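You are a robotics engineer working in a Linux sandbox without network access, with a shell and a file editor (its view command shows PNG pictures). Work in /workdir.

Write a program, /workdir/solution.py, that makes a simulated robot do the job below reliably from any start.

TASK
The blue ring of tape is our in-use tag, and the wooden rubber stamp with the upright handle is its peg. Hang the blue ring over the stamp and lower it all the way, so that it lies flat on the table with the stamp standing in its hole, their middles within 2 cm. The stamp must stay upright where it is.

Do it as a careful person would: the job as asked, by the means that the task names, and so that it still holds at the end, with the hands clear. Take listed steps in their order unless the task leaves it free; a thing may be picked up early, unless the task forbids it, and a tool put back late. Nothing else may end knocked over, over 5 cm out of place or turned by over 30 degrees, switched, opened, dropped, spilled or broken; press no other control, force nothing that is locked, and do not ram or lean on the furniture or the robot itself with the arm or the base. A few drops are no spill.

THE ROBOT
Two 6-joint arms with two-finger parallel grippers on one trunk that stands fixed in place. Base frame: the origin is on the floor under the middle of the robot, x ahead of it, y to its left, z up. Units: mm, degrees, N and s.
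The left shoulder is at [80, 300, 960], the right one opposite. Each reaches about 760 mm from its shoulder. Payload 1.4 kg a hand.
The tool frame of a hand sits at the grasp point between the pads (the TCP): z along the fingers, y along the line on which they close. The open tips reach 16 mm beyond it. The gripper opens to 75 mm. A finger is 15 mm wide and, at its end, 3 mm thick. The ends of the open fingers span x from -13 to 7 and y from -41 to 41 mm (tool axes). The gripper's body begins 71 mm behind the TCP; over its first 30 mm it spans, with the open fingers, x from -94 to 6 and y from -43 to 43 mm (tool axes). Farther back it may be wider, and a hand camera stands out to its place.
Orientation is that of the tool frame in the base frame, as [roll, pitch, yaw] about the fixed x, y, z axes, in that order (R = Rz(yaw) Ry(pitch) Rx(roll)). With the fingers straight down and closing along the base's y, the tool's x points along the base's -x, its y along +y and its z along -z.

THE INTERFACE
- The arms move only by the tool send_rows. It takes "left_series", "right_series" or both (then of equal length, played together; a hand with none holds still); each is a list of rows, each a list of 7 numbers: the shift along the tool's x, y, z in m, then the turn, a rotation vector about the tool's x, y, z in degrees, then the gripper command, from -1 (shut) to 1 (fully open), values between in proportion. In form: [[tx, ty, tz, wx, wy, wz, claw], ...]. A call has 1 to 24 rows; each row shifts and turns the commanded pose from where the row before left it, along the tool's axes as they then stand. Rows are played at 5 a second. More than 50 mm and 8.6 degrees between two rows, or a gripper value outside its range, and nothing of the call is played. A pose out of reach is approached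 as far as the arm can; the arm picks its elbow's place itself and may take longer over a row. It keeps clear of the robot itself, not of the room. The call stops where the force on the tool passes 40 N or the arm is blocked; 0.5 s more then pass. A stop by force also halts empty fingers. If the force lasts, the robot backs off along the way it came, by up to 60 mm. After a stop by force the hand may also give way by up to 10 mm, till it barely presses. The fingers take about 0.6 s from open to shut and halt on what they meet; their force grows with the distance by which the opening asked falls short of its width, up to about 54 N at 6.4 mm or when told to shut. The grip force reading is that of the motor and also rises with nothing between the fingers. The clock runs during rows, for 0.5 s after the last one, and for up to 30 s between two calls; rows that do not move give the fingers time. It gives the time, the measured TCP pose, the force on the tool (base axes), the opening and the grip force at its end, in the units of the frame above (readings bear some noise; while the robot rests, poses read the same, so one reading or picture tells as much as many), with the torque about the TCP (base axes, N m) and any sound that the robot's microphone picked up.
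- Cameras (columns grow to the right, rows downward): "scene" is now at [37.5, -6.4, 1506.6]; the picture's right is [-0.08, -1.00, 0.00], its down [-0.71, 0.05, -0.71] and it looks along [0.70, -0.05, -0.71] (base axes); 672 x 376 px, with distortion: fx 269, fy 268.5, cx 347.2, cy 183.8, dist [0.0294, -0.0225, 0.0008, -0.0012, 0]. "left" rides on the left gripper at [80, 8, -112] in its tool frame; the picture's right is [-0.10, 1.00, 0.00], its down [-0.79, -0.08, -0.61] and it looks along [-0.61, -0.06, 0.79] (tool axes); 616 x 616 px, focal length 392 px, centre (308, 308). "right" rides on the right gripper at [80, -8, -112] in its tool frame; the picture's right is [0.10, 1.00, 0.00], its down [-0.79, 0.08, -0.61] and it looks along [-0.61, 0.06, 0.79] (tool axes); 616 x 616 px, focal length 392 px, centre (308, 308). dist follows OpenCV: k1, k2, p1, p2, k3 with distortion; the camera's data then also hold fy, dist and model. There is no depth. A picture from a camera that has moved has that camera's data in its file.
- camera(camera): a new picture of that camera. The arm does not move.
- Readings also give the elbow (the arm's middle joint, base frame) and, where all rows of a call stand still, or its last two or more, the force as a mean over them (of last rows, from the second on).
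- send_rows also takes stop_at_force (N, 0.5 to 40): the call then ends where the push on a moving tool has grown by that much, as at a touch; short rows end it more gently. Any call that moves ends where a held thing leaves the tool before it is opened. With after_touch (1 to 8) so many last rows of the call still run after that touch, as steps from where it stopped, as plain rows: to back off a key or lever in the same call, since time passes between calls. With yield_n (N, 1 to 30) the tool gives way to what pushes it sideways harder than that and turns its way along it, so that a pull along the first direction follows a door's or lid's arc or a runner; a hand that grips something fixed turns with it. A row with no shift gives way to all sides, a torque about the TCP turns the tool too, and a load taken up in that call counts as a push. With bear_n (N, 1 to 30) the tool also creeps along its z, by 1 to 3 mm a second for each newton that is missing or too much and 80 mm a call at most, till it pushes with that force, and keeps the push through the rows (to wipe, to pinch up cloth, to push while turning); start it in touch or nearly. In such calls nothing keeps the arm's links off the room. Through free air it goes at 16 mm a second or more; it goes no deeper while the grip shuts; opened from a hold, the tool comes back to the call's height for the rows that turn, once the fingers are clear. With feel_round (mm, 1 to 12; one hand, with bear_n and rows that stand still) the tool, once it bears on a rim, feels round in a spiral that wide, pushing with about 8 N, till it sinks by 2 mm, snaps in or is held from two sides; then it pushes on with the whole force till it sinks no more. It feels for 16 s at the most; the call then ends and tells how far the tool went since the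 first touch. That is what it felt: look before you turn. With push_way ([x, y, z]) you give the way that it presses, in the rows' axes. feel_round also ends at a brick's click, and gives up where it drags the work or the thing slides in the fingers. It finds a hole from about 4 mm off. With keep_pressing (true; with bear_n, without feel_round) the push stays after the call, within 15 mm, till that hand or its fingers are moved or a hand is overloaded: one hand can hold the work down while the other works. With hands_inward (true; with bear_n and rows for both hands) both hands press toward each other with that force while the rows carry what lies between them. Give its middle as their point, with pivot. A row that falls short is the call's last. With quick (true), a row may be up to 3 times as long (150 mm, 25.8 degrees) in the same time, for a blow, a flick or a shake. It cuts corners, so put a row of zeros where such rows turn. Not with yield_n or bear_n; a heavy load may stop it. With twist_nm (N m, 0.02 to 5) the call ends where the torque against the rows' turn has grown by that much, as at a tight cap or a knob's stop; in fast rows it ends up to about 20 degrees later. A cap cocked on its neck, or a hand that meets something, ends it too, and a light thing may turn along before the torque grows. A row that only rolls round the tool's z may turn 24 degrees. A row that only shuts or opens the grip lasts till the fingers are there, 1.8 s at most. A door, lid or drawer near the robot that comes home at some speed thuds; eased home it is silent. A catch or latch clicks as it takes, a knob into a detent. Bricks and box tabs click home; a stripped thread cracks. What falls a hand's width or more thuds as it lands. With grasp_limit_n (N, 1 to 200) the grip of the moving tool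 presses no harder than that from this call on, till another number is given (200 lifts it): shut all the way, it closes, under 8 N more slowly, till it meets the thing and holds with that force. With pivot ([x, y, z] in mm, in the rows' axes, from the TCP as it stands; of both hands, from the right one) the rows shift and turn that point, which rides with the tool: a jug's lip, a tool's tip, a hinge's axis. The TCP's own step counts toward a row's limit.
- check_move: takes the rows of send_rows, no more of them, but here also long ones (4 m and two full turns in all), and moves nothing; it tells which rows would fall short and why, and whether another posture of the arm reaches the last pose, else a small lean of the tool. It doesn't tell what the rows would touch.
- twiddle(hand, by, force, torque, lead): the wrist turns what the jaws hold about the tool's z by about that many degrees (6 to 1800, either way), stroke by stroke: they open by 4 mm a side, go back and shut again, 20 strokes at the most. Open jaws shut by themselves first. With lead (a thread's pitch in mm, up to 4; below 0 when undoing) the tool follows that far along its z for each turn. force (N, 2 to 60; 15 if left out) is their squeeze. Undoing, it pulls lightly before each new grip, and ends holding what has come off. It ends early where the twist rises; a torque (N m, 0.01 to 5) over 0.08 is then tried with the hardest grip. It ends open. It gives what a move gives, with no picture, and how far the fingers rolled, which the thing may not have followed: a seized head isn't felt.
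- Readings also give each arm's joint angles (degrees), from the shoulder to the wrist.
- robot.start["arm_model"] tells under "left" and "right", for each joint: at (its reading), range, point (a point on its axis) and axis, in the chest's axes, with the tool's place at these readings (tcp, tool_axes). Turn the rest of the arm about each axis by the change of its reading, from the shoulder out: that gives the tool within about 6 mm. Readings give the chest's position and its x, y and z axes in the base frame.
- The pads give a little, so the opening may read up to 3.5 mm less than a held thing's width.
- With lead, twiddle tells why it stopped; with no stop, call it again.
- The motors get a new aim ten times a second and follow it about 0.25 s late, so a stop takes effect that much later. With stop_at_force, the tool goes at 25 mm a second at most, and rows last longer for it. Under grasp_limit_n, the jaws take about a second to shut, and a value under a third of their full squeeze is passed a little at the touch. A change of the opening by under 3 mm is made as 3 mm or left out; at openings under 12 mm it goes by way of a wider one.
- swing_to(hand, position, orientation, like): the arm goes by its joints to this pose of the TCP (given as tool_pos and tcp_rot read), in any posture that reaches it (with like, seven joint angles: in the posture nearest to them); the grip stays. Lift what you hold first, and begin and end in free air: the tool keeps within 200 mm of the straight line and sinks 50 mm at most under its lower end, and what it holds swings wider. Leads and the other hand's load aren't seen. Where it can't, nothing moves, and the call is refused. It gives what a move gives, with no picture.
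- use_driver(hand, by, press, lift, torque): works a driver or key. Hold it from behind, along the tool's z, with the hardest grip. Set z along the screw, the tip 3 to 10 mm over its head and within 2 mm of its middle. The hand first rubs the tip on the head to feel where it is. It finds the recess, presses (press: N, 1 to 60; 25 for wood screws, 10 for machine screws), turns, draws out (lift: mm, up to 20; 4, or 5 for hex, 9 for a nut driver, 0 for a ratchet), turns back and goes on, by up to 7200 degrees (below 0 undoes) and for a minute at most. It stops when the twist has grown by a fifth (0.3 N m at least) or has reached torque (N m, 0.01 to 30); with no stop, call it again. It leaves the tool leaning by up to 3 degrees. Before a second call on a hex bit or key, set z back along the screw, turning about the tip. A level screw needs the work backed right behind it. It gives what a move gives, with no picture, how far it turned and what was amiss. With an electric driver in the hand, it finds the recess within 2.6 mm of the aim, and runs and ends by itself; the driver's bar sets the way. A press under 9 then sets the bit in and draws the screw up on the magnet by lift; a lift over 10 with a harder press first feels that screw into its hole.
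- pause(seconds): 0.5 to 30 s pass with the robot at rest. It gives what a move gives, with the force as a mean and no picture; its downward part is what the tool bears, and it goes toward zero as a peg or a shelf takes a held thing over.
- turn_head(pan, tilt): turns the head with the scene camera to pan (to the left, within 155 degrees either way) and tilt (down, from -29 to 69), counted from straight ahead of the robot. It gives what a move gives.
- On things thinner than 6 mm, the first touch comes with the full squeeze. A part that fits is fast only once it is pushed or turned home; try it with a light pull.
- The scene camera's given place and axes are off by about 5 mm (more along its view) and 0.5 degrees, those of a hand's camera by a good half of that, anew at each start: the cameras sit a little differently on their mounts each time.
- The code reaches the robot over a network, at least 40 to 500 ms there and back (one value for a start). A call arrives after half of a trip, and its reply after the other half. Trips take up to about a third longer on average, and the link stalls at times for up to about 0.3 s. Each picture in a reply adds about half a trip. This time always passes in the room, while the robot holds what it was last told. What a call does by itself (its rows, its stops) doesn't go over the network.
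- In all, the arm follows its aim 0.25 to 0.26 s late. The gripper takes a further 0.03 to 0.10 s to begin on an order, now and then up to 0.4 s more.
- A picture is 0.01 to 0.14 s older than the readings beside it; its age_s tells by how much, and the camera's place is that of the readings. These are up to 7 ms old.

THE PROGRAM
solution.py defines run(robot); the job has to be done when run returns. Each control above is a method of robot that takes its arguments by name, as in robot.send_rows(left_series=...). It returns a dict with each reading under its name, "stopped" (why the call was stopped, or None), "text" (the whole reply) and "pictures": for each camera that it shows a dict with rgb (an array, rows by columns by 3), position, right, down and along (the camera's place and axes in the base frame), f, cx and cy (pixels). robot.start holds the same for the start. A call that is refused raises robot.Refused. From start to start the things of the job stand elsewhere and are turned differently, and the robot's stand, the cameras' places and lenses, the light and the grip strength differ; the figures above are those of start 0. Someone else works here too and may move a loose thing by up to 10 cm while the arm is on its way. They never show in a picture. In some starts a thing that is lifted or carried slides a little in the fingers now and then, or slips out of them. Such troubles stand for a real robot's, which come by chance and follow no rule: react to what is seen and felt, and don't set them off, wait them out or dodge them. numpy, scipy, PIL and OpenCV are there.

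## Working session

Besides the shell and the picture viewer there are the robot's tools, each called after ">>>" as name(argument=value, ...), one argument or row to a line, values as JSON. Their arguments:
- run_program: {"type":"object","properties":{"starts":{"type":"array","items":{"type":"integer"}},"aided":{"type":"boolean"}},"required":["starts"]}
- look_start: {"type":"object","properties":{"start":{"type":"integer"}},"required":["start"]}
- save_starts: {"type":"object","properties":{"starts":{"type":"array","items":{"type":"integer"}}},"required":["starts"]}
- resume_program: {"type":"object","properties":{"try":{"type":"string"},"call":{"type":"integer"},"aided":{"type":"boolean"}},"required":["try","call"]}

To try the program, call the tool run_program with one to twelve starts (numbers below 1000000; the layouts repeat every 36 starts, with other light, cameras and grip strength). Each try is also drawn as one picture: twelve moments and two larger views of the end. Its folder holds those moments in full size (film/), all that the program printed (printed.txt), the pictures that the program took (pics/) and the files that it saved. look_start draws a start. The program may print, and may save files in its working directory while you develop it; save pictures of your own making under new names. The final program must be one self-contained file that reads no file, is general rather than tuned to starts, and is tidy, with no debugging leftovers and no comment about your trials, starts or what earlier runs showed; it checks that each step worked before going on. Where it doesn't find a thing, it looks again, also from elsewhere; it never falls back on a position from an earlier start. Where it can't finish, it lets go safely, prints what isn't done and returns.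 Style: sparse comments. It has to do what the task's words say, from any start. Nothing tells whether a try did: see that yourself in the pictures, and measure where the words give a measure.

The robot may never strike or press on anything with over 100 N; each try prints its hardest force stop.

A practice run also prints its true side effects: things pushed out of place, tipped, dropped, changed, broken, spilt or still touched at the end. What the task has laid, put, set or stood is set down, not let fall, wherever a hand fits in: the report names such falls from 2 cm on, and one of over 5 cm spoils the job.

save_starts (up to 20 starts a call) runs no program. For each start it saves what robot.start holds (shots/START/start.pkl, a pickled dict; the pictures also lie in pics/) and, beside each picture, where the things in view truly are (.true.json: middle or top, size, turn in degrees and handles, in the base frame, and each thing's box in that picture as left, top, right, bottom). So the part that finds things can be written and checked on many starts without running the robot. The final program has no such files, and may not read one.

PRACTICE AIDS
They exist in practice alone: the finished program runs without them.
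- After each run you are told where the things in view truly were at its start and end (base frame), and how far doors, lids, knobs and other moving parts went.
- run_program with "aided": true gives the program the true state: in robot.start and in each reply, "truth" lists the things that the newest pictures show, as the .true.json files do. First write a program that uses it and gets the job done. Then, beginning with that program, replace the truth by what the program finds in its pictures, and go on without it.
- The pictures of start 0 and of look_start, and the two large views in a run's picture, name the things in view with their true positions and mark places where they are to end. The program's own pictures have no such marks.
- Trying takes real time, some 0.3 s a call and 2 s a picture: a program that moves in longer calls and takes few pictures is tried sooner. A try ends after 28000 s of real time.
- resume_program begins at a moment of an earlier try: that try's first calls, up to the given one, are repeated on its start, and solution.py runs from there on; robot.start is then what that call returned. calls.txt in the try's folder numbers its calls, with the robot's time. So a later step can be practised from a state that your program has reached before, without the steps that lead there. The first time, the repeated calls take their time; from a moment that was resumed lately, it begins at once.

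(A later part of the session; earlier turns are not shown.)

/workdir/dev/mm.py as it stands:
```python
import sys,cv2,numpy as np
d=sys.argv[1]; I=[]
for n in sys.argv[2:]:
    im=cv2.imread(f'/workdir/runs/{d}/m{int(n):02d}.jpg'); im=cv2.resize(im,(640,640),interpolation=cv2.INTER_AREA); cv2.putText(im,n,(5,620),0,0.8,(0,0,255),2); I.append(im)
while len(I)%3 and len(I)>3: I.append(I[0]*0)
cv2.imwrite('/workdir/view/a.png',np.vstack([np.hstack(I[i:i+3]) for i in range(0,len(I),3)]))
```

>>> run_program(
  starts=[1,6,16,21],
  aided=true,
)

```text
start 1: the program ran to its end; ended at 74 s after 60 calls; force stops 0; side effects: none; picture: runs/008_start1/film.png
truly, at the start (base frame, mm): masking tape middle [518.0, -222.0, 912.0], turned -20.0 degrees; work table top [770.0, 250.0, 900.0], turned -90.0 degrees; rubber stamp middle [458.0, -18.0, 939.0], turned -90.0 degrees; masking tape middle [550.0, 160.0, 912.0], turned -90.0 degrees
truly, at the end (base frame, mm): masking tape middle [459.0, -17.0, 912.0], turned 40.0 degrees; work table top [770.0, 250.0, 900.0], turned -90.0 degrees; rubber stamp middle [458.0, -18.0, 939.0], turned -90.0 degrees
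2] [ 0.6 -0.6 -0.2] sl149 o19.1 F [-0.4, 0.4, 1.1] 
     55.6 r n1 at [454.8 -16.1 926.1] h70 t0.2 bias [3.3 1.6 0.3] [ 0.7 -0.8 -0.3] sl153 o19.1 F [-3.4, -2.6, -0.5] 
     56.4 r n1 at [455.5 -16.5 919. ] h70 t0.4 bias [3.3 1.6 1.4] [ 0.3 -0.7 -0.1] sl156 o19.1 F [1.6, 2.0, 1.8] 
 M17 blue ring  [455.3 -16.4 918.5] d[-0.2  0.1 -0.5] tilt [-0.1 -0.3] h70 q0.87/190 0.0s [mask [457.0, -17.0, 922.0] t0] [rubb [458.0, -18.0, 939.0] t0 y-90.0] [mask [550.0, 160.0, 912.0] t0]
     57.3 r n1 at [454.9 -16.6 914.6] h70 t0.3 bias [3.7 1.7 1.2] [ 0.3 -0.9 -0. ] sl158 o19.1 F [-1.0, -0.7, 0.8] 
     58.1 r n1 at [455.5 -16.9 910.4] h70 t0.2 bias [3.7 2.1 0.9] [ 0.3 -1.1  0.2] sl160 o19.1 F [-0.4, 0.0, 0.8] 
     58.9 r n1 at [456.9 -15.9 908.7] h70 t0.3 bias [ 2.3  1.5 -1.7] [ 0.2 -0.9  0.2] sl162 o19.1 F [-3.3, -1.9, 1.2] 
 M18 blue ring  [457.2 -15.8 909.4] d[0.4 0.1 0.8] tilt [-0.3 -0.2] h70 q0.93/189 0.0s [mask [459.0, -17.0, 913.0] t0] [rubb [458.0, -18.0, 939.0] t0 y-90.0] [mask [550.0, 160.0, 912.0] t0]
>> let_go 58.9
     60.6 r n4 at [459.7 -14.3 911.1] h70 t1.3 bias [-0.2 -0.  -3.4] [-0.2 -0.   0. ] sl162 o27.3 F [-0.4, 0.7, 1.3] 
     61.4 r n1 at [457.6 -15.3 911. ] h71 t0.5 bias [2.  1.  6.7] [ 0.2 -0.7 -0.1] sl157 o27.3 F [-4.8, -2.3, -2.7] 
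     62.4 r n2 at [460.3 -13.6 929. ] h71 t1.0 bias [1.4 0.2 8.8] [ 0.4 -0.9 -0.2] sl149 o27.3 F [0.2, -1.1, -3.4] 
     63.2 r n1 at [460.7 -14.4 942.1] h70 t1.2 bias [0.4 0.4 7.8] [ 0.4 -1.  -0.2] sl144 o27.3 F [-0.5, 0.3, -2.8] 
     64.4 r n3 at [445.4 -16.5 973.4] h71 t2.5 bias [-5.  -1.2  1. ] [-0.1  0.2 -0.4] sl146 o27.3 F [4.2, 1.8, 0.9] 
<< hang skews [array([0., 0., 0.]), array([-1. ,  2.6,  1. ])]
>> inspect 64.4
     66.2 r n6 at [ 409.1 -117.7  991. ] h70 t0.3 bias [-4.6 -0.9  0.5] [-0.1  0.3  0.2] sl176 o27.3 F [3.8, 1.8, 1.3] 
 M19 blue ring  [457.9 -18.2 906.4] d[ 0.7 -2.5 -3. ] tilt [-0.1  0.6] h70 q0.92/307 0.0s [mask [459.0, -17.0, 912.0] t0] [rubb [458.0, -18.0, 939.0] t0 y-90.0] [mask [550.0, 160.0, 912.0] t0]
 M20 stamp  [457.3 -19.2 906.6] d[-0.3  0.3  0.6] tilt [-0.6  0.3] h-89 q0.97/151 0.0s [mask [459.0, -17.0, 912.0] t0] [rubb [458.0, -18.0, 939.0] t0 y-90.0] [mask [550.0, 160.0, 912.0] t0]
<< inspect True
     67.3 r n2 at [ 405.1 -119.6 1021.6] h70 t0.5 bias [-0.6  0.9  6.4] [ 0.3 -0.5  0.1] sl148 o27.3 F [-4.8, 0.5, -5.0] 
     74.1 r n28 at [ 233.9 -595.5 1027.5] h-59 t0.1 bias [-3.9  1.1  0.5] [-0.1 -0.1 -0.6] sl181 o27.3 F [3.8, -3.2, 2.7] 
Done: the ring lies flat round the stamp.

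start 6: the program ran to its end; ended at 177 s after 67 calls; force stops 0; side effects: blue tape tipped; blue tape on the floor; blue tape was dropped, not set down; picture: runs/008_start6/film.png
truly, at the start (base frame, mm): masking tape middle [649.0, -82.0, 912.0], turned 113.0 degrees; work table top [970.0, 350.0, 900.0], turned -90.0 degrees; rubber stamp middle [616.0, 70.0, 939.0], turned -90.0 degrees; masking tape middle [750.0, 260.0, 912.0], turned -90.0 degrees
truly, at the end (base frame, mm): work table top [970.0, 350.0, 900.0], turned -90.0 degrees; rubber stamp middle [616.0, 70.0, 939.0], turned -90.0 degrees
as [ 5.2 -0.5 12.1] [ 0.5 -1.8 -0.3] sl35 o17.2 F [6.0, 3.0, 0.9] 
 M4 blue ring NONE [649.6 -81.7 937.1] d[0. 0. 0.] tilt [0.1 0. ] h-1 q0.11/132 0.1s [mask [652.0, -81.0, 939.0] t5] [rubb [616.0, 70.0, 939.0] t0 y-90.0] [mask [750.0, 260.0, 912.0] t0]
Trying again: the ring does not show in the fingers.
>> survey 43.3
     45.5 r n3 at [ 652.8  -81.4 1028. ] h7 t2.9 bias [ 1.3 -0.9 -0. ] [ 0.  -0.  -0.2] sl3 o17.2 F [-9.5, -2.9, -4.2] 
     54.1 r n34 at [ 229.4 -594.4 1024.1] h-60 t0.7 bias [0.5 0.1 3.9] [-0.6 -0.3  0.4] sl190 o16.8 F [2.2, -4.9, 2.7] 
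<< survey None [608.4  84.  900. ] -80 [mask [234.0, -592.0, 1028.0] t7] [rubb [616.0, 70.0, 939.0] t0 y-90.0]
>> set_down 54.1
     66.4 r n35 at [ 577.2  -43.1 1026.5] h26 t0.7 bias [2.8 3.1 1.5] [ 0.3 -0.6  0.1] sl23 o15.6 F [-12.9, -4.6, -6.8] 
 M5 blue ring NONE [ 577.8  -42.8 1028.5] d[0. 0. 0.] tilt [0.6 0.2] h19 q0.08/131 0.1s [mask [586.0, -40.0, 1025.0] t17] [rubb [616.0, 70.0, 939.0] t0 y-90.0] [mask [750.0, 260.0, 912.0] t0]
Trying again: the ring does not show in the fingers.
>> survey 66.4
     76.0 r n35 at [ 229.3 -593.5 1024.8] h-60 t1.1 bias [ 0.6 -0.8  3.2] [-0.9 -0.7  0.1] sl190 o15.2 F [4.0, -4.5, 2.8] 
<< survey None [608.4  84.  900. ] -80 [mask [237.0, -595.0, 1016.0] t16] [rubb [616.0, 70.0, 939.0] t0 y-90.0]
>> set_down 76.0
     88.1 r n35 at [ 576.1  -42.2 1025. ] h26 t1.1 bias [3.9 2.2 3. ] [ 0.6 -1.   0.1] sl23 o15.2 F [-7.5, -2.8, -3.1] 
 M6 blue ring NONE [ 576.8  -41.9 1027.1] d[0. 0. 0.] tilt [0.9 0.5] h19 q0.13/129 0.1s [mask [586.0, -40.0, 1014.0] t8] [rubb [616.0, 70.0, 939.0] t0 y-90.0] [mask [750.0, 260.0, 912.0] t0]
Trying again: the ring does not show in the fingers.
>> survey 88.1
     97.6 r n35 at [ 227.7 -593.3 1022.1] h-60 t1.3 bias [ 2.2 -1.   5.9] [-1.1 -0.8  0.2] sl190 o15.2 F [2.2, -3.6, 1.7] 
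<< survey None [608.4  84.  900. ] -80 [mask [235.0, -594.0, 1009.0] t3] [rubb [616.0, 70.0, 939.0] t0 y-90.0]
>> set_down 97.6
    105.9 r n35 at [ 475.1 -459.9 1027.4] h-21 t0.3 bias [0. 0. 0.] [0. 0. 0.] sl126 o0.0 F [1.0, -1.1, 0.5] stopped in row 16 (right hand): the held thing left the tool; the commanded pose is now the measured one
Trying again: right arm: the ring slipped out.
>> survey 105.9
    110.0 r n16 at [ 231.4 -597.8 1029. ] h-60 t0.7 bias [-1.5  3.4 -1. ] [0.7 0.2 0.1] sl190 o0.0 F [2.4, -2.9, 1.5] 
Trying again: the blue ring was not found.
>> survey 141.1
Trying again: the blue ring was not found.
Not done: the ring does not lie round the stamp.

start 16: the program ran to its end; ended at 118 s after 71 calls; force stops 0; side effects: none; picture: runs/008_start16/film.png
truly, at the start (base frame, mm): masking tape middle [533.0, -90.0, 912.0], turned 103.0 degrees; work table top [820.0, 350.0, 900.0], turned -90.0 degrees; rubber stamp middle [600.0, 112.0, 939.0], turned -90.0 degrees; masking tape middle [600.0, 260.0, 912.0], turned -90.0 degrees
truly, at the end (base frame, mm): masking tape middle [601.0, 111.0, 912.0], turned 74.0 degrees; work table top [820.0, 350.0, 900.0], turned -90.0 degrees; rubber stamp middle [600.0, 112.0, 939.0], turned -90.0 degrees
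 923. ] h-70 t0.4 bias [ 5.9 -0.6  4.6] [-0.4 -1.2 -0.1] sl62 o18.2 F [-8.2, 1.6, -2.5] 
     96.0 l n1 at [596.7 115.  923.6] h-70 t0.2 bias [ 6.6 -1.3  2.9] [-0.4 -1.4 -0.1] sl62 o18.2 F [-6.3, 0.6, -1.5] 
 M17 blue ring  [596.6 114.8 924. ] d[-0.1 -0.2  0.3] tilt [ 0.2 -0. ] h-70 q0.92/189 0.0s [mask [598.0, 112.0, 926.0] t0] [rubb [600.0, 112.0, 939.0] t0 y-90.0] [mask [600.0, 260.0, 912.0] t0] [foam [995.0, 78.0, 903.0] t0]
     97.6 l n1 at [599.9 114.4 922.4] h-70 t0.6 bias [ 3.5 -1.  -1. ] [-0.2 -0.7 -0.1] sl65 o18.2 F [3.3, -0.7, 2.2] 
     98.7 l n1 at [597.2 113.8 912.7] h-70 t0.2 bias [ 3.4 -0.3 -0.5] [-0.3 -0.8  0. ] sl68 o18.2 F [-0.1, 0.7, 0.3] 
     99.7 l n1 at [599.7 113.9 911.5] h-70 t0.6 bias [ 1.   0.  -4.3] [-0.1 -0.2 -0. ] sl71 o18.2 F [2.9, -0.4, 3.3] 
 M18 blue ring  [599.9 114.  911.5] d[0.1 0.1 0. ] tilt [-0.6  0.1] h-70 q0.93/190 0.0s [mask [601.0, 111.0, 913.0] t1] [rubb [600.0, 112.0, 939.0] t0 y-90.0] [mask [600.0, 260.0, 912.0] t0] [foam [995.0, 78.0, 903.0] t0]
>> let_go 99.7
    102.0 l n4 at [600.  114.  908.1] h-70 t0.7 bias [ 0.9  0.  -0.9] [-0.1 -0.1 -0.1] sl71 o26.1 F [-1.8, 0.9, -0.5] 
    103.1 l n1 at [599.6 114.1 913.2] h-70 t0.4 bias [ 1.3 -0.   4. ] [-0.2 -0.4  0. ] sl67 o26.1 F [-4.4, 0.6, -1.7] 
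    104.1 l n1 at [599.1 114.2 923.7] h-70 t0.1 bias [ 2.2 -0.2  8.4] [-0.3 -1.   0.2] sl62 o26.1 F [-4.1, 0.5, -2.5] 
    105.2 l n1 at [600.  113.7 933.8] h-70 t0.5 bias [ 2.2  0.2 12.6] [-0.4 -1.2  0.3] sl58 o26.1 F [-1.8, 0.2, -3.1] 
    106.6 l n3 at [586.2 115.5 967.6] h-70 t1.8 bias [-4.5  1.7  3.7] [-0.1  0.   0.4] sl64 o26.1 F [5.8, -0.6, 1.4] 
<< hang skews [array([ 1.2,  4. , -1.7]), array([0., 0., 0.])]
>> inspect 106.6
    108.4 l n5 at [555.2 200.2 981.4] h-70 t0.3 bias [-3.5 -1.6  5.6] [-0.3 -0.1 -0. ] sl72 o26.1 F [7.7, -0.2, 2.4] 
 M19 blue ring  [600.1 116.  908.8] d[ 0.2  2.  -2.7] tilt [-0.2 -0.7] h-70 q0.99/306 0.0s [mask [601.0, 111.0, 912.0] t0] [rubb [600.0, 112.0, 939.0] t0 y-90.0] [mask [600.0, 260.0, 912.0] t0]
 M20 stamp  [598.9 116.4 908.6] d[-0.1 -0.3  0.7] tilt [-0.3 -0.7] h-91 q0.95/150 0.0s [mask [601.0, 111.0, 912.0] t0] [rubb [600.0, 112.0, 939.0] t0 y-90.0] [mask [600.0, 260.0, 912.0] t0]
<< inspect True
    110.3 l n2 at [ 552.3  199.7 1031.1] h-70 t0.8 bias [-0.6 -1.1 -3.1] [-0.3  0.7 -0. ] sl47 o26.1 F [0.0, 0.5, -0.3] 
    117.4 l n27 at [ 235.3  597.  1028.8] h59 t0.5 bias [-5.3 -2.6 -0.8] [-0.2  0.4  0.7] sl186 o26.1 F [2.6, 2.2, 2.3] 
Done: the ring lies flat round the stamp.

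start 21: the program ran to its end; ended at 131 s after 77 calls; force stops 0; side effects: none; picture: runs/008_start21/film.png
truly, at the start (base frame, mm): masking tape middle [495.0, 438.0, 912.0], turned -45.0 degrees; rubber stamp middle [409.0, 539.0, 939.0], turned -45.0 degrees; masking tape middle [276.0, 643.0, 912.0], turned -45.0 degrees
truly, at the end (base frame, mm): masking tape middle [409.0, 538.0, 912.0], turned -99.0 degrees; rubber stamp middle [409.0, 539.0, 939.0], turned -45.0 degrees; masking tape middle [276.0, 643.0, 912.0], turned -45.0 degrees
532.9 914.4] h-22 t0.2 bias [ 3.8  0.6 -0.7] [ 0.2 -0.9 -0.4] sl161 o16.3 F [-2.5, -3.5, 0.2] 
    110.6 l n1 at [413.6 532.2 907.5] h-22 t0.2 bias [ 3.9  1.  -0.6] [ 0.3 -1.  -0.3] sl165 o16.3 F [-0.2, 0.0, 1.5] 
 M18 blue ring  [415.5 531.5 906.5] d[ 1.9 -0.6 -1. ] tilt [-3.   1.6] h-22 q0.87/206 0.0s [mask [409.0, 538.0, 922.0] t4] [rubb [409.0, 539.0, 939.0] t0 y-45.0] [mask [276.0, 643.0, 912.0] t0] [foam [684.0, 794.0, 903.0] t0]
    112.6 l n1 at [415.5 531.2 903.5] h-22 t2.9 bias [ 3.4  1.7 -1.9] [ 0.5 -0.4 -0.2] sl165 o16.3 F [0.0, 0.6, 1.4] 
    113.8 l n1 at [414.6 531.4 898.2] h-22 t1.4 bias [ 3.1  2.6 -2.1] [ 0.5 -0.1 -0. ] sl165 o16.3 F [-1.0, -0.5, 0.4] 
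    115.0 l n1 at [414.7 531.8 896.9] h-23 t0.4 bias [ 2.2  3.3 -5.5] [0.2 0.3 0.2] sl164 o16.3 F [-3.7, -1.9, 1.7] 
 M19 blue ring  [414.6 532.  896.9] d[-0.1  0.3 -0. ] tilt [-0.3 -0.2] h-23 q0.93/208 0.0s [mask [408.0, 538.0, 913.0] t1] [rubb [409.0, 539.0, 939.0] t0 y-45.0] [mask [276.0, 643.0, 912.0] t0] [foam [684.0, 794.0, 903.0] t0]
>> let_go 115.0
    117.6 l n4 at [414.7 531.9 897. ] h-23 t0.4 bias [ 2.1  3.4 -5.6] [0.2 0.3 0.2] sl164 o24.3 F [-2.3, -1.5, 0.7] 
    118.8 l n1 at [416.3 533.1 902.7] h-23 t0.5 bias [ 0.5  2.3 -1.3] [0.2 0.3 0.2] sl158 o24.3 F [-3.2, -3.1, -2.2] 
    120.0 l n1 at [413.5 531.8 909.6] h-22 t0.6 bias [1.7 2.4 6. ] [ 0.8 -0.4  0.1] sl152 o24.3 F [-0.3, 1.2, -3.8] 
    121.4 l n2 at [415.  533.9 926.7] h-22 t0.5 bias [1.5 0.5 6.3] [ 0.7 -0.4 -0.2] sl145 o24.3 F [0.9, -1.3, -2.5] 
    123.0 l n3 at [400.2 520.5 953.6] h-22 t0.8 bias [-0.   0.8  4.2] [ 0.5 -0.1 -0.2] sl132 o24.3 F [1.5, 1.8, -1.1] 
<< hang skews [array([-1.4, -0.9,  1.4]), array([0., 0., 0.])]
>> inspect 123.0
    125.2 l n6 at [311.6 559.6 987. ] h-22 t0.5 bias [1.9 0.  4. ] [ 0.2 -0.5 -0.3] sl43 o24.3 F [1.4, 0.0, -1.9] 
 M20 blue ring  [416.  531.2 897.8] d[ 1.4 -0.9  0.9] tilt [0.1 0.4] h-23 q0.98/303 0.0s [mask [409.0, 538.0, 912.0] t0] [rubb [409.0, 539.0, 939.0] t0 y-45.0] [mask [276.0, 643.0, 912.0] t0]
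 M21 stamp  [416.3 531.8 897.8] d[ 0.6 -1.3  0.4] tilt [-0.1  0.4] h-45 q0.97/168 0.0s [mask [409.0, 538.0, 912.0] t0] [rubb [409.0, 539.0, 939.0] t0 y-45.0] [mask [276.0, 643.0, 912.0] t0]
<< inspect True
    127.4 l n2 at [ 311.5  559.  1027.4] h-22 t0.3 bias [2.  0.6 0.6] [-0.3 -0.2 -0.3] sl9 o24.3 F [-0.5, -4.3, -3.3] 
    131.2 l n14 at [ 227.7  591.1 1027.4] h59 t0.5 bias [2.3 3.3 0.6] [ 0.4 -0.2  0.5] sl150 o24.3 F [-1.9, -0.6, -1.9] 
Done: the ring lies flat round the stamp.
```

```bash
cd /workdir/dev; python3 mm.py 008_start6 1 2 3 4 5 6; cat > lg.sh <<'E'
#!/bin/bash
# compact log: only measures and notes
sed -E 's/(\[rubb[^]]*\][^]]*\]).*/\1/' /workdir/runs/$1/printed.txt | { if [ -z "$2" ]; then grep -v '^   '; else cat; fi; } | cut -c1-200
E
chmod +x lg.sh; ./lg.sh 008_start6 all | head -34; ./lg.sh 008_start21; ./lg.sh 008_start16 | head -12;  ./lg.sh 008_start1 | head -12
```

```text
>> survey 0
      1.9 l n6 at [ 382.7  253.8 1021.6] h-0 t35.6 bias [-1.1  0.1  6.4] [-0.3 -0.9 -0.2] sl3 o75.0 F [6.0, -0.4, 2.8] 
      7.0 l n21 at [ 230.4  594.7 1026.4] h60 t0.6 bias [-0.5 -0.2  1.6] [ 0.5 -0.4 -0.3] sl171 o75.0 F [1.5, 4.8, 3.8] 
      9.1 r n6 at [ 382.2 -347.3 1022.3] h-0 t35.7 bias [ 0.2 -0.4  5.7] [-0.5 -1.  -0. ] sl3 o75.0 F [-5.2, -0.4, -4.5] 
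     13.2 r n16 at [ 231.4 -594.1 1026.4] h-59 t0.6 bias [-1.5 -0.2  1.6] [-0.5 -0.3 -0.6] sl171 o75.0 F [3.5, -3.2, 3.0] 
<< survey [640.6 -67.3 900. ] [608.4  84.  900. ] -80 [mask [649.0, -82.0, 912.0] t0] [rubb [616.0, 70.0, 939.0] t0 y-90.0]
>> pick 13.2
     23.6 r n27 at [ 519.4  -82.7 1030.3] h7 t0.6 bias [ 2.1  1.1 -2.3] [-0.4  0.4 -0.2] sl79 o47.8 F [-7.0, -4.4, -4.0] 
 M1 blue ring  [652.1 -69.  911.9] d[11.5 -1.7 11.9] tilt [-1.4 -3. ] h-1 q0.99/325 0.1s [mask [649.0, -82.0, 912.0] t0] [rubb [616.0, 70.0, 939.0] t0 y-90.0]
     26.2 r n5 at [ 559.4  -80.6 1000.6] h7 t2.9 bias [ 4.7  0.3 -0.5] [ 0.3 -0.5  0.3] sl65 o47.8 F [-5.6, -2.2, -2.2] 
     28.1 r n5 at [606.6 -78.  977.9] h7 t0.6 bias [ 3.4 -0.7 -1.8] [ 0.1 -0.2  0.2] sl49 o47.8 F [-10.1, -3.0, -3.1] 
     29.8 r n4 at [651.5 -75.2 955.4] h7 t0.9 bias [ 0.5 -1.9 -6.2] [-0.2  0.7 -0.1] sl26 o47.8 F [4.3, 2.0, 2.0] 
     30.9 r n1 at [648.9 -76.4 952.4] h7 t0.1 bias [ 0.2 -1.9 -7.7] [-0.2  0.8 -0.2] sl27 o47.8 F [3.3, 2.0, 1.7] 
 M2 blue ring  [650.  -81.1 908.2] d[ 1.4 -4.7  2.2] tilt [-0.3  0.2] h-1 q0.99/268 0.0s [mask [649.0, -82.0, 912.0] t0] [rubb [616.0, 70.0, 939.0] t0 y-90.0]
     32.9 r n1 at [646.6 -77.4 934.7] h7 t1.2 bias [ 2.6 -2.  -0.8] [ 0.1 -0.2 -0.3] sl32 o47.8 F [5.0, 1.4, 1.2] 
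     34.2 r n1 at [649.3 -78.7 923.3] h7 t0.6 bias [ 2.5 -1.9  6.3] [ 0.2 -0.7 -0.1] sl36 o47.8 F [-4.2, -0.4, -0.8] 
     35.3 r n1 at [649.7 -79.5 917.2] h7 t0.4 bias [ 2.3 -2.1  8.5] [ 0.3 -1.1  0.1] sl40 o47.8 F [7.1, 3.0, 0.7] 
     36.4 r n1 at [649.9 -80.3 908.9] h7 t0.1 bias [ 2.1 -2.7  7.9] [ 0.2 -1.1  0.3] sl45 o47.8 F [12.1, 4.5, 1.1] 
 M3 blue ring  [649.8 -81.3 909.4] d[ 0.2 -0.4  1.1] tilt [-0.1 -0. ] h-1 q0.99/154 0.0s [mask [649.0, -82.0, 912.0] t0] [rubb [616.0, 70.0, 939.0] t0 y-90.0]
     39.6 r n4 at [649.1 -81.5 907.3] h7 t0.1 bias [ 2.8 -1.6  9.4] [ 0.3 -1.  -0.1] sl45 o18.0 F [6.7, 2.5, 0.1] 
     40.9 r n2 at [645.5 -82.6 914.1] h7 t1.2 bias [ 6.4 -0.4 17.7] [ 0.7 -2.1 -0.1] sl40 o18.0 F [-4.6, -1.3, -4.2] 
     42.2 r n2 at [650.5 -81.  945.2] h7 t0.3 bias [ 5.  -0.9  9.8] [ 0.5 -1.7 -0.2] sl32 o17.4 F [-7.6, -2.1, -4.5] 
     43.3 r n1 at [648.9 -81.9 935.1] h7 t0.2 bias [ 5.2 -0.5 12.1] [ 0.5 -1.8 -0.3] sl35 o17.2 F [6.0, 3.0, 0.9] 
 M4 blue ring NONE [649.6 -81.7 937.1] d[0. 0. 0.] tilt [0.1 0. ] h-1 q0.11/132 0.1s [mask [652.0, -81.0, 939.0] t5] [rubb [616.0, 70.0, 939.0] t0 y-90.0]
Trying again: the ring does not show in the fingers.
>> survey 43.3
     45.5 r n3 at [ 652.8  -81.4 1028. ] h7 t2.9 bias [ 1.3 -0.9 -0. ] [ 0.  -0.  -0.2] sl3 o17.2 F [-9.5, -2.9, -4.2] 
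     54.1 r n34 at [ 229.4 -594.4 1024.1] h-60 t0.7 bias [0.5 0.1 3.9] [-0.6 -0.3  0.4] sl190 o16.8 F [2.2, -4.9, 2.7] 
<< survey None [608.4  84.  900. ] -80 [mask [234.0, -592.0, 1028.0] t7] [rubb [616.0, 70.0, 939.0] t0 y-90.0]
>> set_down 54.1
     66.4 r n35 at [ 577.2  -43.1 1026.5] h26 t0.7 bias [2.8 3.1 1.5] [ 0.3 -0.6  0.1] sl23 o15.6 F [-12.9, -4.6, -6.8] 
 M5 blue ring NONE [ 577.8  -42.8 1028.5] d[0. 0. 0.] tilt [0.6 0.2] h19 q0.08/131 0.1s [mask [586.0, -40.0, 1025.0] t17] [rubb [616.0, 70.0, 939.0] t0 y-90.0]
Trying again: the ring does not show in the fingers.
>> survey 66.4
>> survey 0
<< survey [491.  427.8 900. ] [405.  529.2 900. ] -40 [mask [495.0, 438.0, 912.0] t0] [rubb [409.0, 539.0, 939.0] t0 y-45.0]
>> pick 10.2
 M1 blue ring  [496.  439.5 890.3] d[ 5.  11.7 -9.7] tilt [1.6 0.4] h0 q0.97/325 0.0s [mask [495.0, 438.0, 912.0] t0] [rubb [409.0, 539.0, 939.0] t0 y-45.0]
 M2 blue ring  [500.8 438.6 894.5] d[ 0.5 -1.9  0.7] tilt [-0.1  0.1] h-0 q0.98/253 0.0s [mask [495.0, 438.0, 912.0] t0] [rubb [409.0, 539.0, 939.0] t0 y-45.0]
 M3 blue ring  [501.1 437.4 894.4] d[ 0.3 -1.4 -0.2] tilt [ 0. -0.] h0 q0.87/237 0.0s [mask [495.0, 438.0, 912.0] t0] [rubb [409.0, 539.0, 939.0] t0 y-45.0]
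Trying again: left arm: the ring slipped out.
>> survey 37.8
<< survey [494.2 429.6 900. ] [405.  529.2 900. ] -40 [mask [499.0, 440.0, 912.0] t0] [rubb [409.0, 539.0, 939.0] t0 y-45.0]
>> pick 44.0
 M4 blue ring  [504.5 442.  894.2] d[10.2 12.4 -5.8] tilt [ 0.1 -0.1] h-0 q0.98/325 0.0s [mask [499.0, 440.0, 912.0] t0] [rubb [409.0, 539.0, 939.0] t0 y-45.0]
 M5 blue ring  [505.5 440.1 894.5] d[ 0.9 -1.5  0.4] tilt [-0.1  0.1] h-0 q0.98/260 0.0s [mask [499.0, 440.0, 912.0] t0] [rubb [409.0, 539.0, 939.0] t0 y-45.0]
 M6 blue ring  [505.1 439.7 894.3] d[-0.3 -0.5 -0.3] tilt [0.  0.1] h0 q0.89/239 0.0s [mask [499.0, 440.0, 912.0] t0] [rubb [409.0, 539.0, 939.0] t0 y-45.0]
 M7 blue ring  [511.3 440.  925. ] d[6.8 2.2 0.3] tilt [-0.   0.1] h-0 q0.79/221 0.1s [mask [505.0, 440.0, 942.0] t0] [rubb [409.0, 539.0, 939.0] t0 y-45.0]
<< pick left grip [ -6.7 -45.7  22.9] [  0.1 -44.7  -0. ] skew [-0.1 -1.6  0.1]
>> hang 72.8
 M8 blue ring  [ 212.6  691.4 1025.8] d[-0.2  0.2 -0.1] tilt [ -3.8 -11. ] h-16 q0.92/221 0.0s [mask [200.0, 698.0, 1039.0] t14] [rubb [409.0, 539.0, 939.0] t0 y-45.0]
 M9 stamp  [419.6 526.3 908.6] d[14.6 -3.   8.6] tilt [0.6 2.4] h-44 q0.94/197 0.5s [mask [200.0, 698.0, 1039.0] t14] [rubb [409.0, 539.0, 939.0] t0 y-45.0]
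 M10 blue ring  [ 419.5  530.3 1025. ] d[-0.1  0.2 -0.1] tilt [-0.  -0.1] h-22 q0.91/222 0.0s [mask [412.0, 538.0, 1040.0] t1] [rubb [409.0, 539.0, 939.0] t0 y-45.0]
 M11 stamp  [417.2 532.7 896.9] d[-3.7  1.  -9.1] tilt [-0.7 -0.8] h-44 q0.86/79 0.1s [mask [412.0, 538.0, 1040.0] t1] [rubb [409.0, 539.0, 939.0] t0 y-45.0]
 M12 blue ring  [414.6 529.1 966.5] d[ 0.2 -0.4 -0.1] tilt [0.1 0. ] h-23 q0.92/220 0.0s [mask [409.0, 535.0, 983.0] t0] [rubb [409.0, 539.0, 939.0] t0 y-45.0]
 M13 stamp  [414.1 532.9 896.5] d[-1.4  2.4  0.4] tilt [0.3 0.3] h-44 q0.96/150 0.0s [mask [409.0, 535.0, 983.0] t0] [rubb [409.0, 539.0, 939.0] t0 y-45.0]
 M14 blue ring  [412.5 532.9 942.3] d[-0.4  0.5  0.2] tilt [0.1 0. ] h-22 q0.92/197 0.0s [mask [407.0, 538.0, 958.0] t0] [rubb [409.0, 539.0, 939.0] t0 y-45.0]
 M15 stamp  [414.3 533.7 896.8] d[-0.2  0.4 -0. ] tilt [-0.4  0.3] h-44 q0.96/137 0.0s [mask [407.0, 538.0, 958.0] t0] [rubb [409.0, 539.0, 939.0] t0 y-45.0]
 M16 blue ring  [412.7 532.5 926.4] d[ 0.1 -0.4 -0.1] tilt [ 0.1 -0. ] h-22 q0.90/189 0.0s [mask [407.0, 537.0, 942.0] t0] [rubb [409.0, 539.0, 939.0] t0 y-45.0]
 M17 stamp  [414.3 534.  896.6] d[ 0.5 -0.  -0.2] tilt [ 0.  -0.1] h-44 q0.88/85 0.0s [mask [407.0, 537.0, 942.0] t0] [rubb [409.0, 539.0, 939.0] t0 y-45.0]
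 M18 blue ring  [415.5 531.5 906.5] d[ 1.9 -0.6 -1. ] tilt [-3.   1.6] h-22 q0.87/206 0.0s [mask [409.0, 538.0, 922.0] t4] [rubb [409.0, 539.0, 939.0] t0 y-45.0]
 M19 blue ring  [414.6 532.  896.9] d[-0.1  0.3 -0. ] tilt [-0.3 -0.2] h-23 q0.93/208 0.0s [mask [408.0, 538.0, 913.0] t1] [rubb [409.0, 539.0, 939.0] t0 y-45.0]
>> let_go 115.0
<< hang skews [array([-1.4, -0.9,  1.4]), array([0., 0., 0.])]
>> inspect 123.0
 M20 blue ring  [416.  531.2 897.8] d[ 1.4 -0.9  0.9] tilt [0.1 0.4] h-23 q0.98/303 0.0s [mask [409.0, 538.0, 912.0] t0] [rubb [409.0, 539.0, 939.0] t0 y-45.0]
 M21 stamp  [416.3 531.8 897.8] d[ 0.6 -1.3  0.4] tilt [-0.1  0.4] h-45 q0.97/168 0.0s [mask [409.0, 538.0, 912.0] t0] [rubb [409.0, 539.0, 939.0] t0 y-45.0]
<< inspect True
Done: the ring lies flat round the stamp.
>> survey 0
<< survey [520.5 -83.7 900. ] [589.9 115.7 900. ] -100 [mask [533.0, -90.0, 912.0] t0] [rubb [600.0, 112.0, 939.0] t0 y-90.0]
>> pick 15.2
 M1 blue ring  [ 527.1 -106.8  917.1] d[  6.6 -23.1  17.1] tilt [-1.   3.5] h-2 q0.99/325 0.1s [mask [533.0, -90.0, 912.0] t0] [rubb [600.0, 112.0, 939.0] t0 y-90.0]
 M2 blue ring  [529.9 -93.5 913.6] d[5.2 5.  2.5] tilt [-0.2  0.1] h2 q0.93/242 0.1s [mask [533.0, -90.0, 912.0] t0] [rubb [600.0, 112.0, 939.0] t0 y-90.0]
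 M3 blue ring  [529.5 -93.  914.6] d[-0.2  0.4  1.1] tilt [-0.2 -0. ] h2 q0.71/238 0.1s [mask [533.0, -90.0, 912.0] t0] [rubb [600.0, 112.0, 939.0] t0 y-90.0]
 M4 blue ring NONE [529.6 -93.3 945.7] d[0. 0. 0.] tilt [-0.   0.3] h2 q0.11/212 0.1s [mask [532.0, -90.0, 946.0] t0] [rubb [600.0, 112.0, 939.0] t0 y-90.0]
Trying again: the ring does not show in the fingers.
>> survey 44.9
<< survey None [585.9 115.7 900. ] -100 [mask [237.0, 585.0, 1024.0] t1] [rubb [600.0, 112.0, 939.0] t0 y-90.0]
>> hang 56.6
 M5 blue ring  [ 621.2  372.4 1020.9] d[-1.   2.  -0.2] tilt [-18.2  -3.4] h-31 q0.94/211 0.0s [mask [618.0, 363.0, 1018.0] t13] [rubb [600.0, 112.0, 939.0] t0 y-90.0]
>> survey 0
<< survey [ 520.3 -221.6  900. ] [464.1 -18.3 900. ] -100 [mask [518.0, -222.0, 912.0] t0] [rubb [458.0, -18.0, 939.0] t0 y-90.0]
>> pick 15.7
 M1 blue ring  [ 519.3 -217.   911.1] d[-1.   4.6 11.1] tilt [-2.1 -0.7] h0 q0.94/324 0.0s [mask [518.0, -222.0, 912.0] t0] [rubb [458.0, -18.0, 939.0] t0 y-90.0]
 M2 blue ring  [ 514.6 -221.9  907.8] d[ 0.5 -3.3  1. ] tilt [-0.1  0. ] h-0 q0.99/249 0.0s [mask [518.0, -222.0, 912.0] t0] [rubb [458.0, -18.0, 939.0] t0 y-90.0]
 M3 blue ring  [ 514.2 -221.5  907.2] d[-0.3  0.4 -0.5] tilt [0. 0.] h0 q1.00/237 0.0s [mask [518.0, -222.0, 912.0] t0] [rubb [458.0, -18.0, 939.0] t0 y-90.0]
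 M4 blue ring  [ 511.7 -223.9  932.3] d[-0.7 -1.6  0.1] tilt [0.8 0.4] h0 q0.98/208 0.0s [mask [516.0, -224.0, 936.0] t1] [rubb [458.0, -18.0, 939.0] t0 y-90.0]
<< pick right grip [ 1.5 46.7 21.7] [  0.3 -45.3  -0.1] skew [ 0.2  2.3 -0.2]
>> hang 37.4
 M5 blue ring  [ 505.5 -150.3 1024. ] d[0.2 0.  0.7] tilt [1.  0.2] h60 q0.90/208 0.0s [mask [506.0, -148.0, 1028.0] t3] [rubb [458.0, -18.0, 939.0] t0 y-90.0]
 M6 stamp  [461.3 -23.2 904. ] d[-2.8 -4.9  4. ] tilt [-2.2  1.2] h-91 q0.80/185 0.6s [mask [506.0, -148.0, 1028.0] t3] [rubb [458.0, -18.0, 939.0] t0 y-90.0]
 M7 blue ring  [ 453.2  -20.8 1018.1] d[-0.4  0.  -0.2] tilt [-0.5 -0.6] h70 q0.92/207 0.0s [mask [456.0, -23.0, 1022.0] t1] [rubb [458.0, -18.0, 939.0] t0 y-90.0]
```

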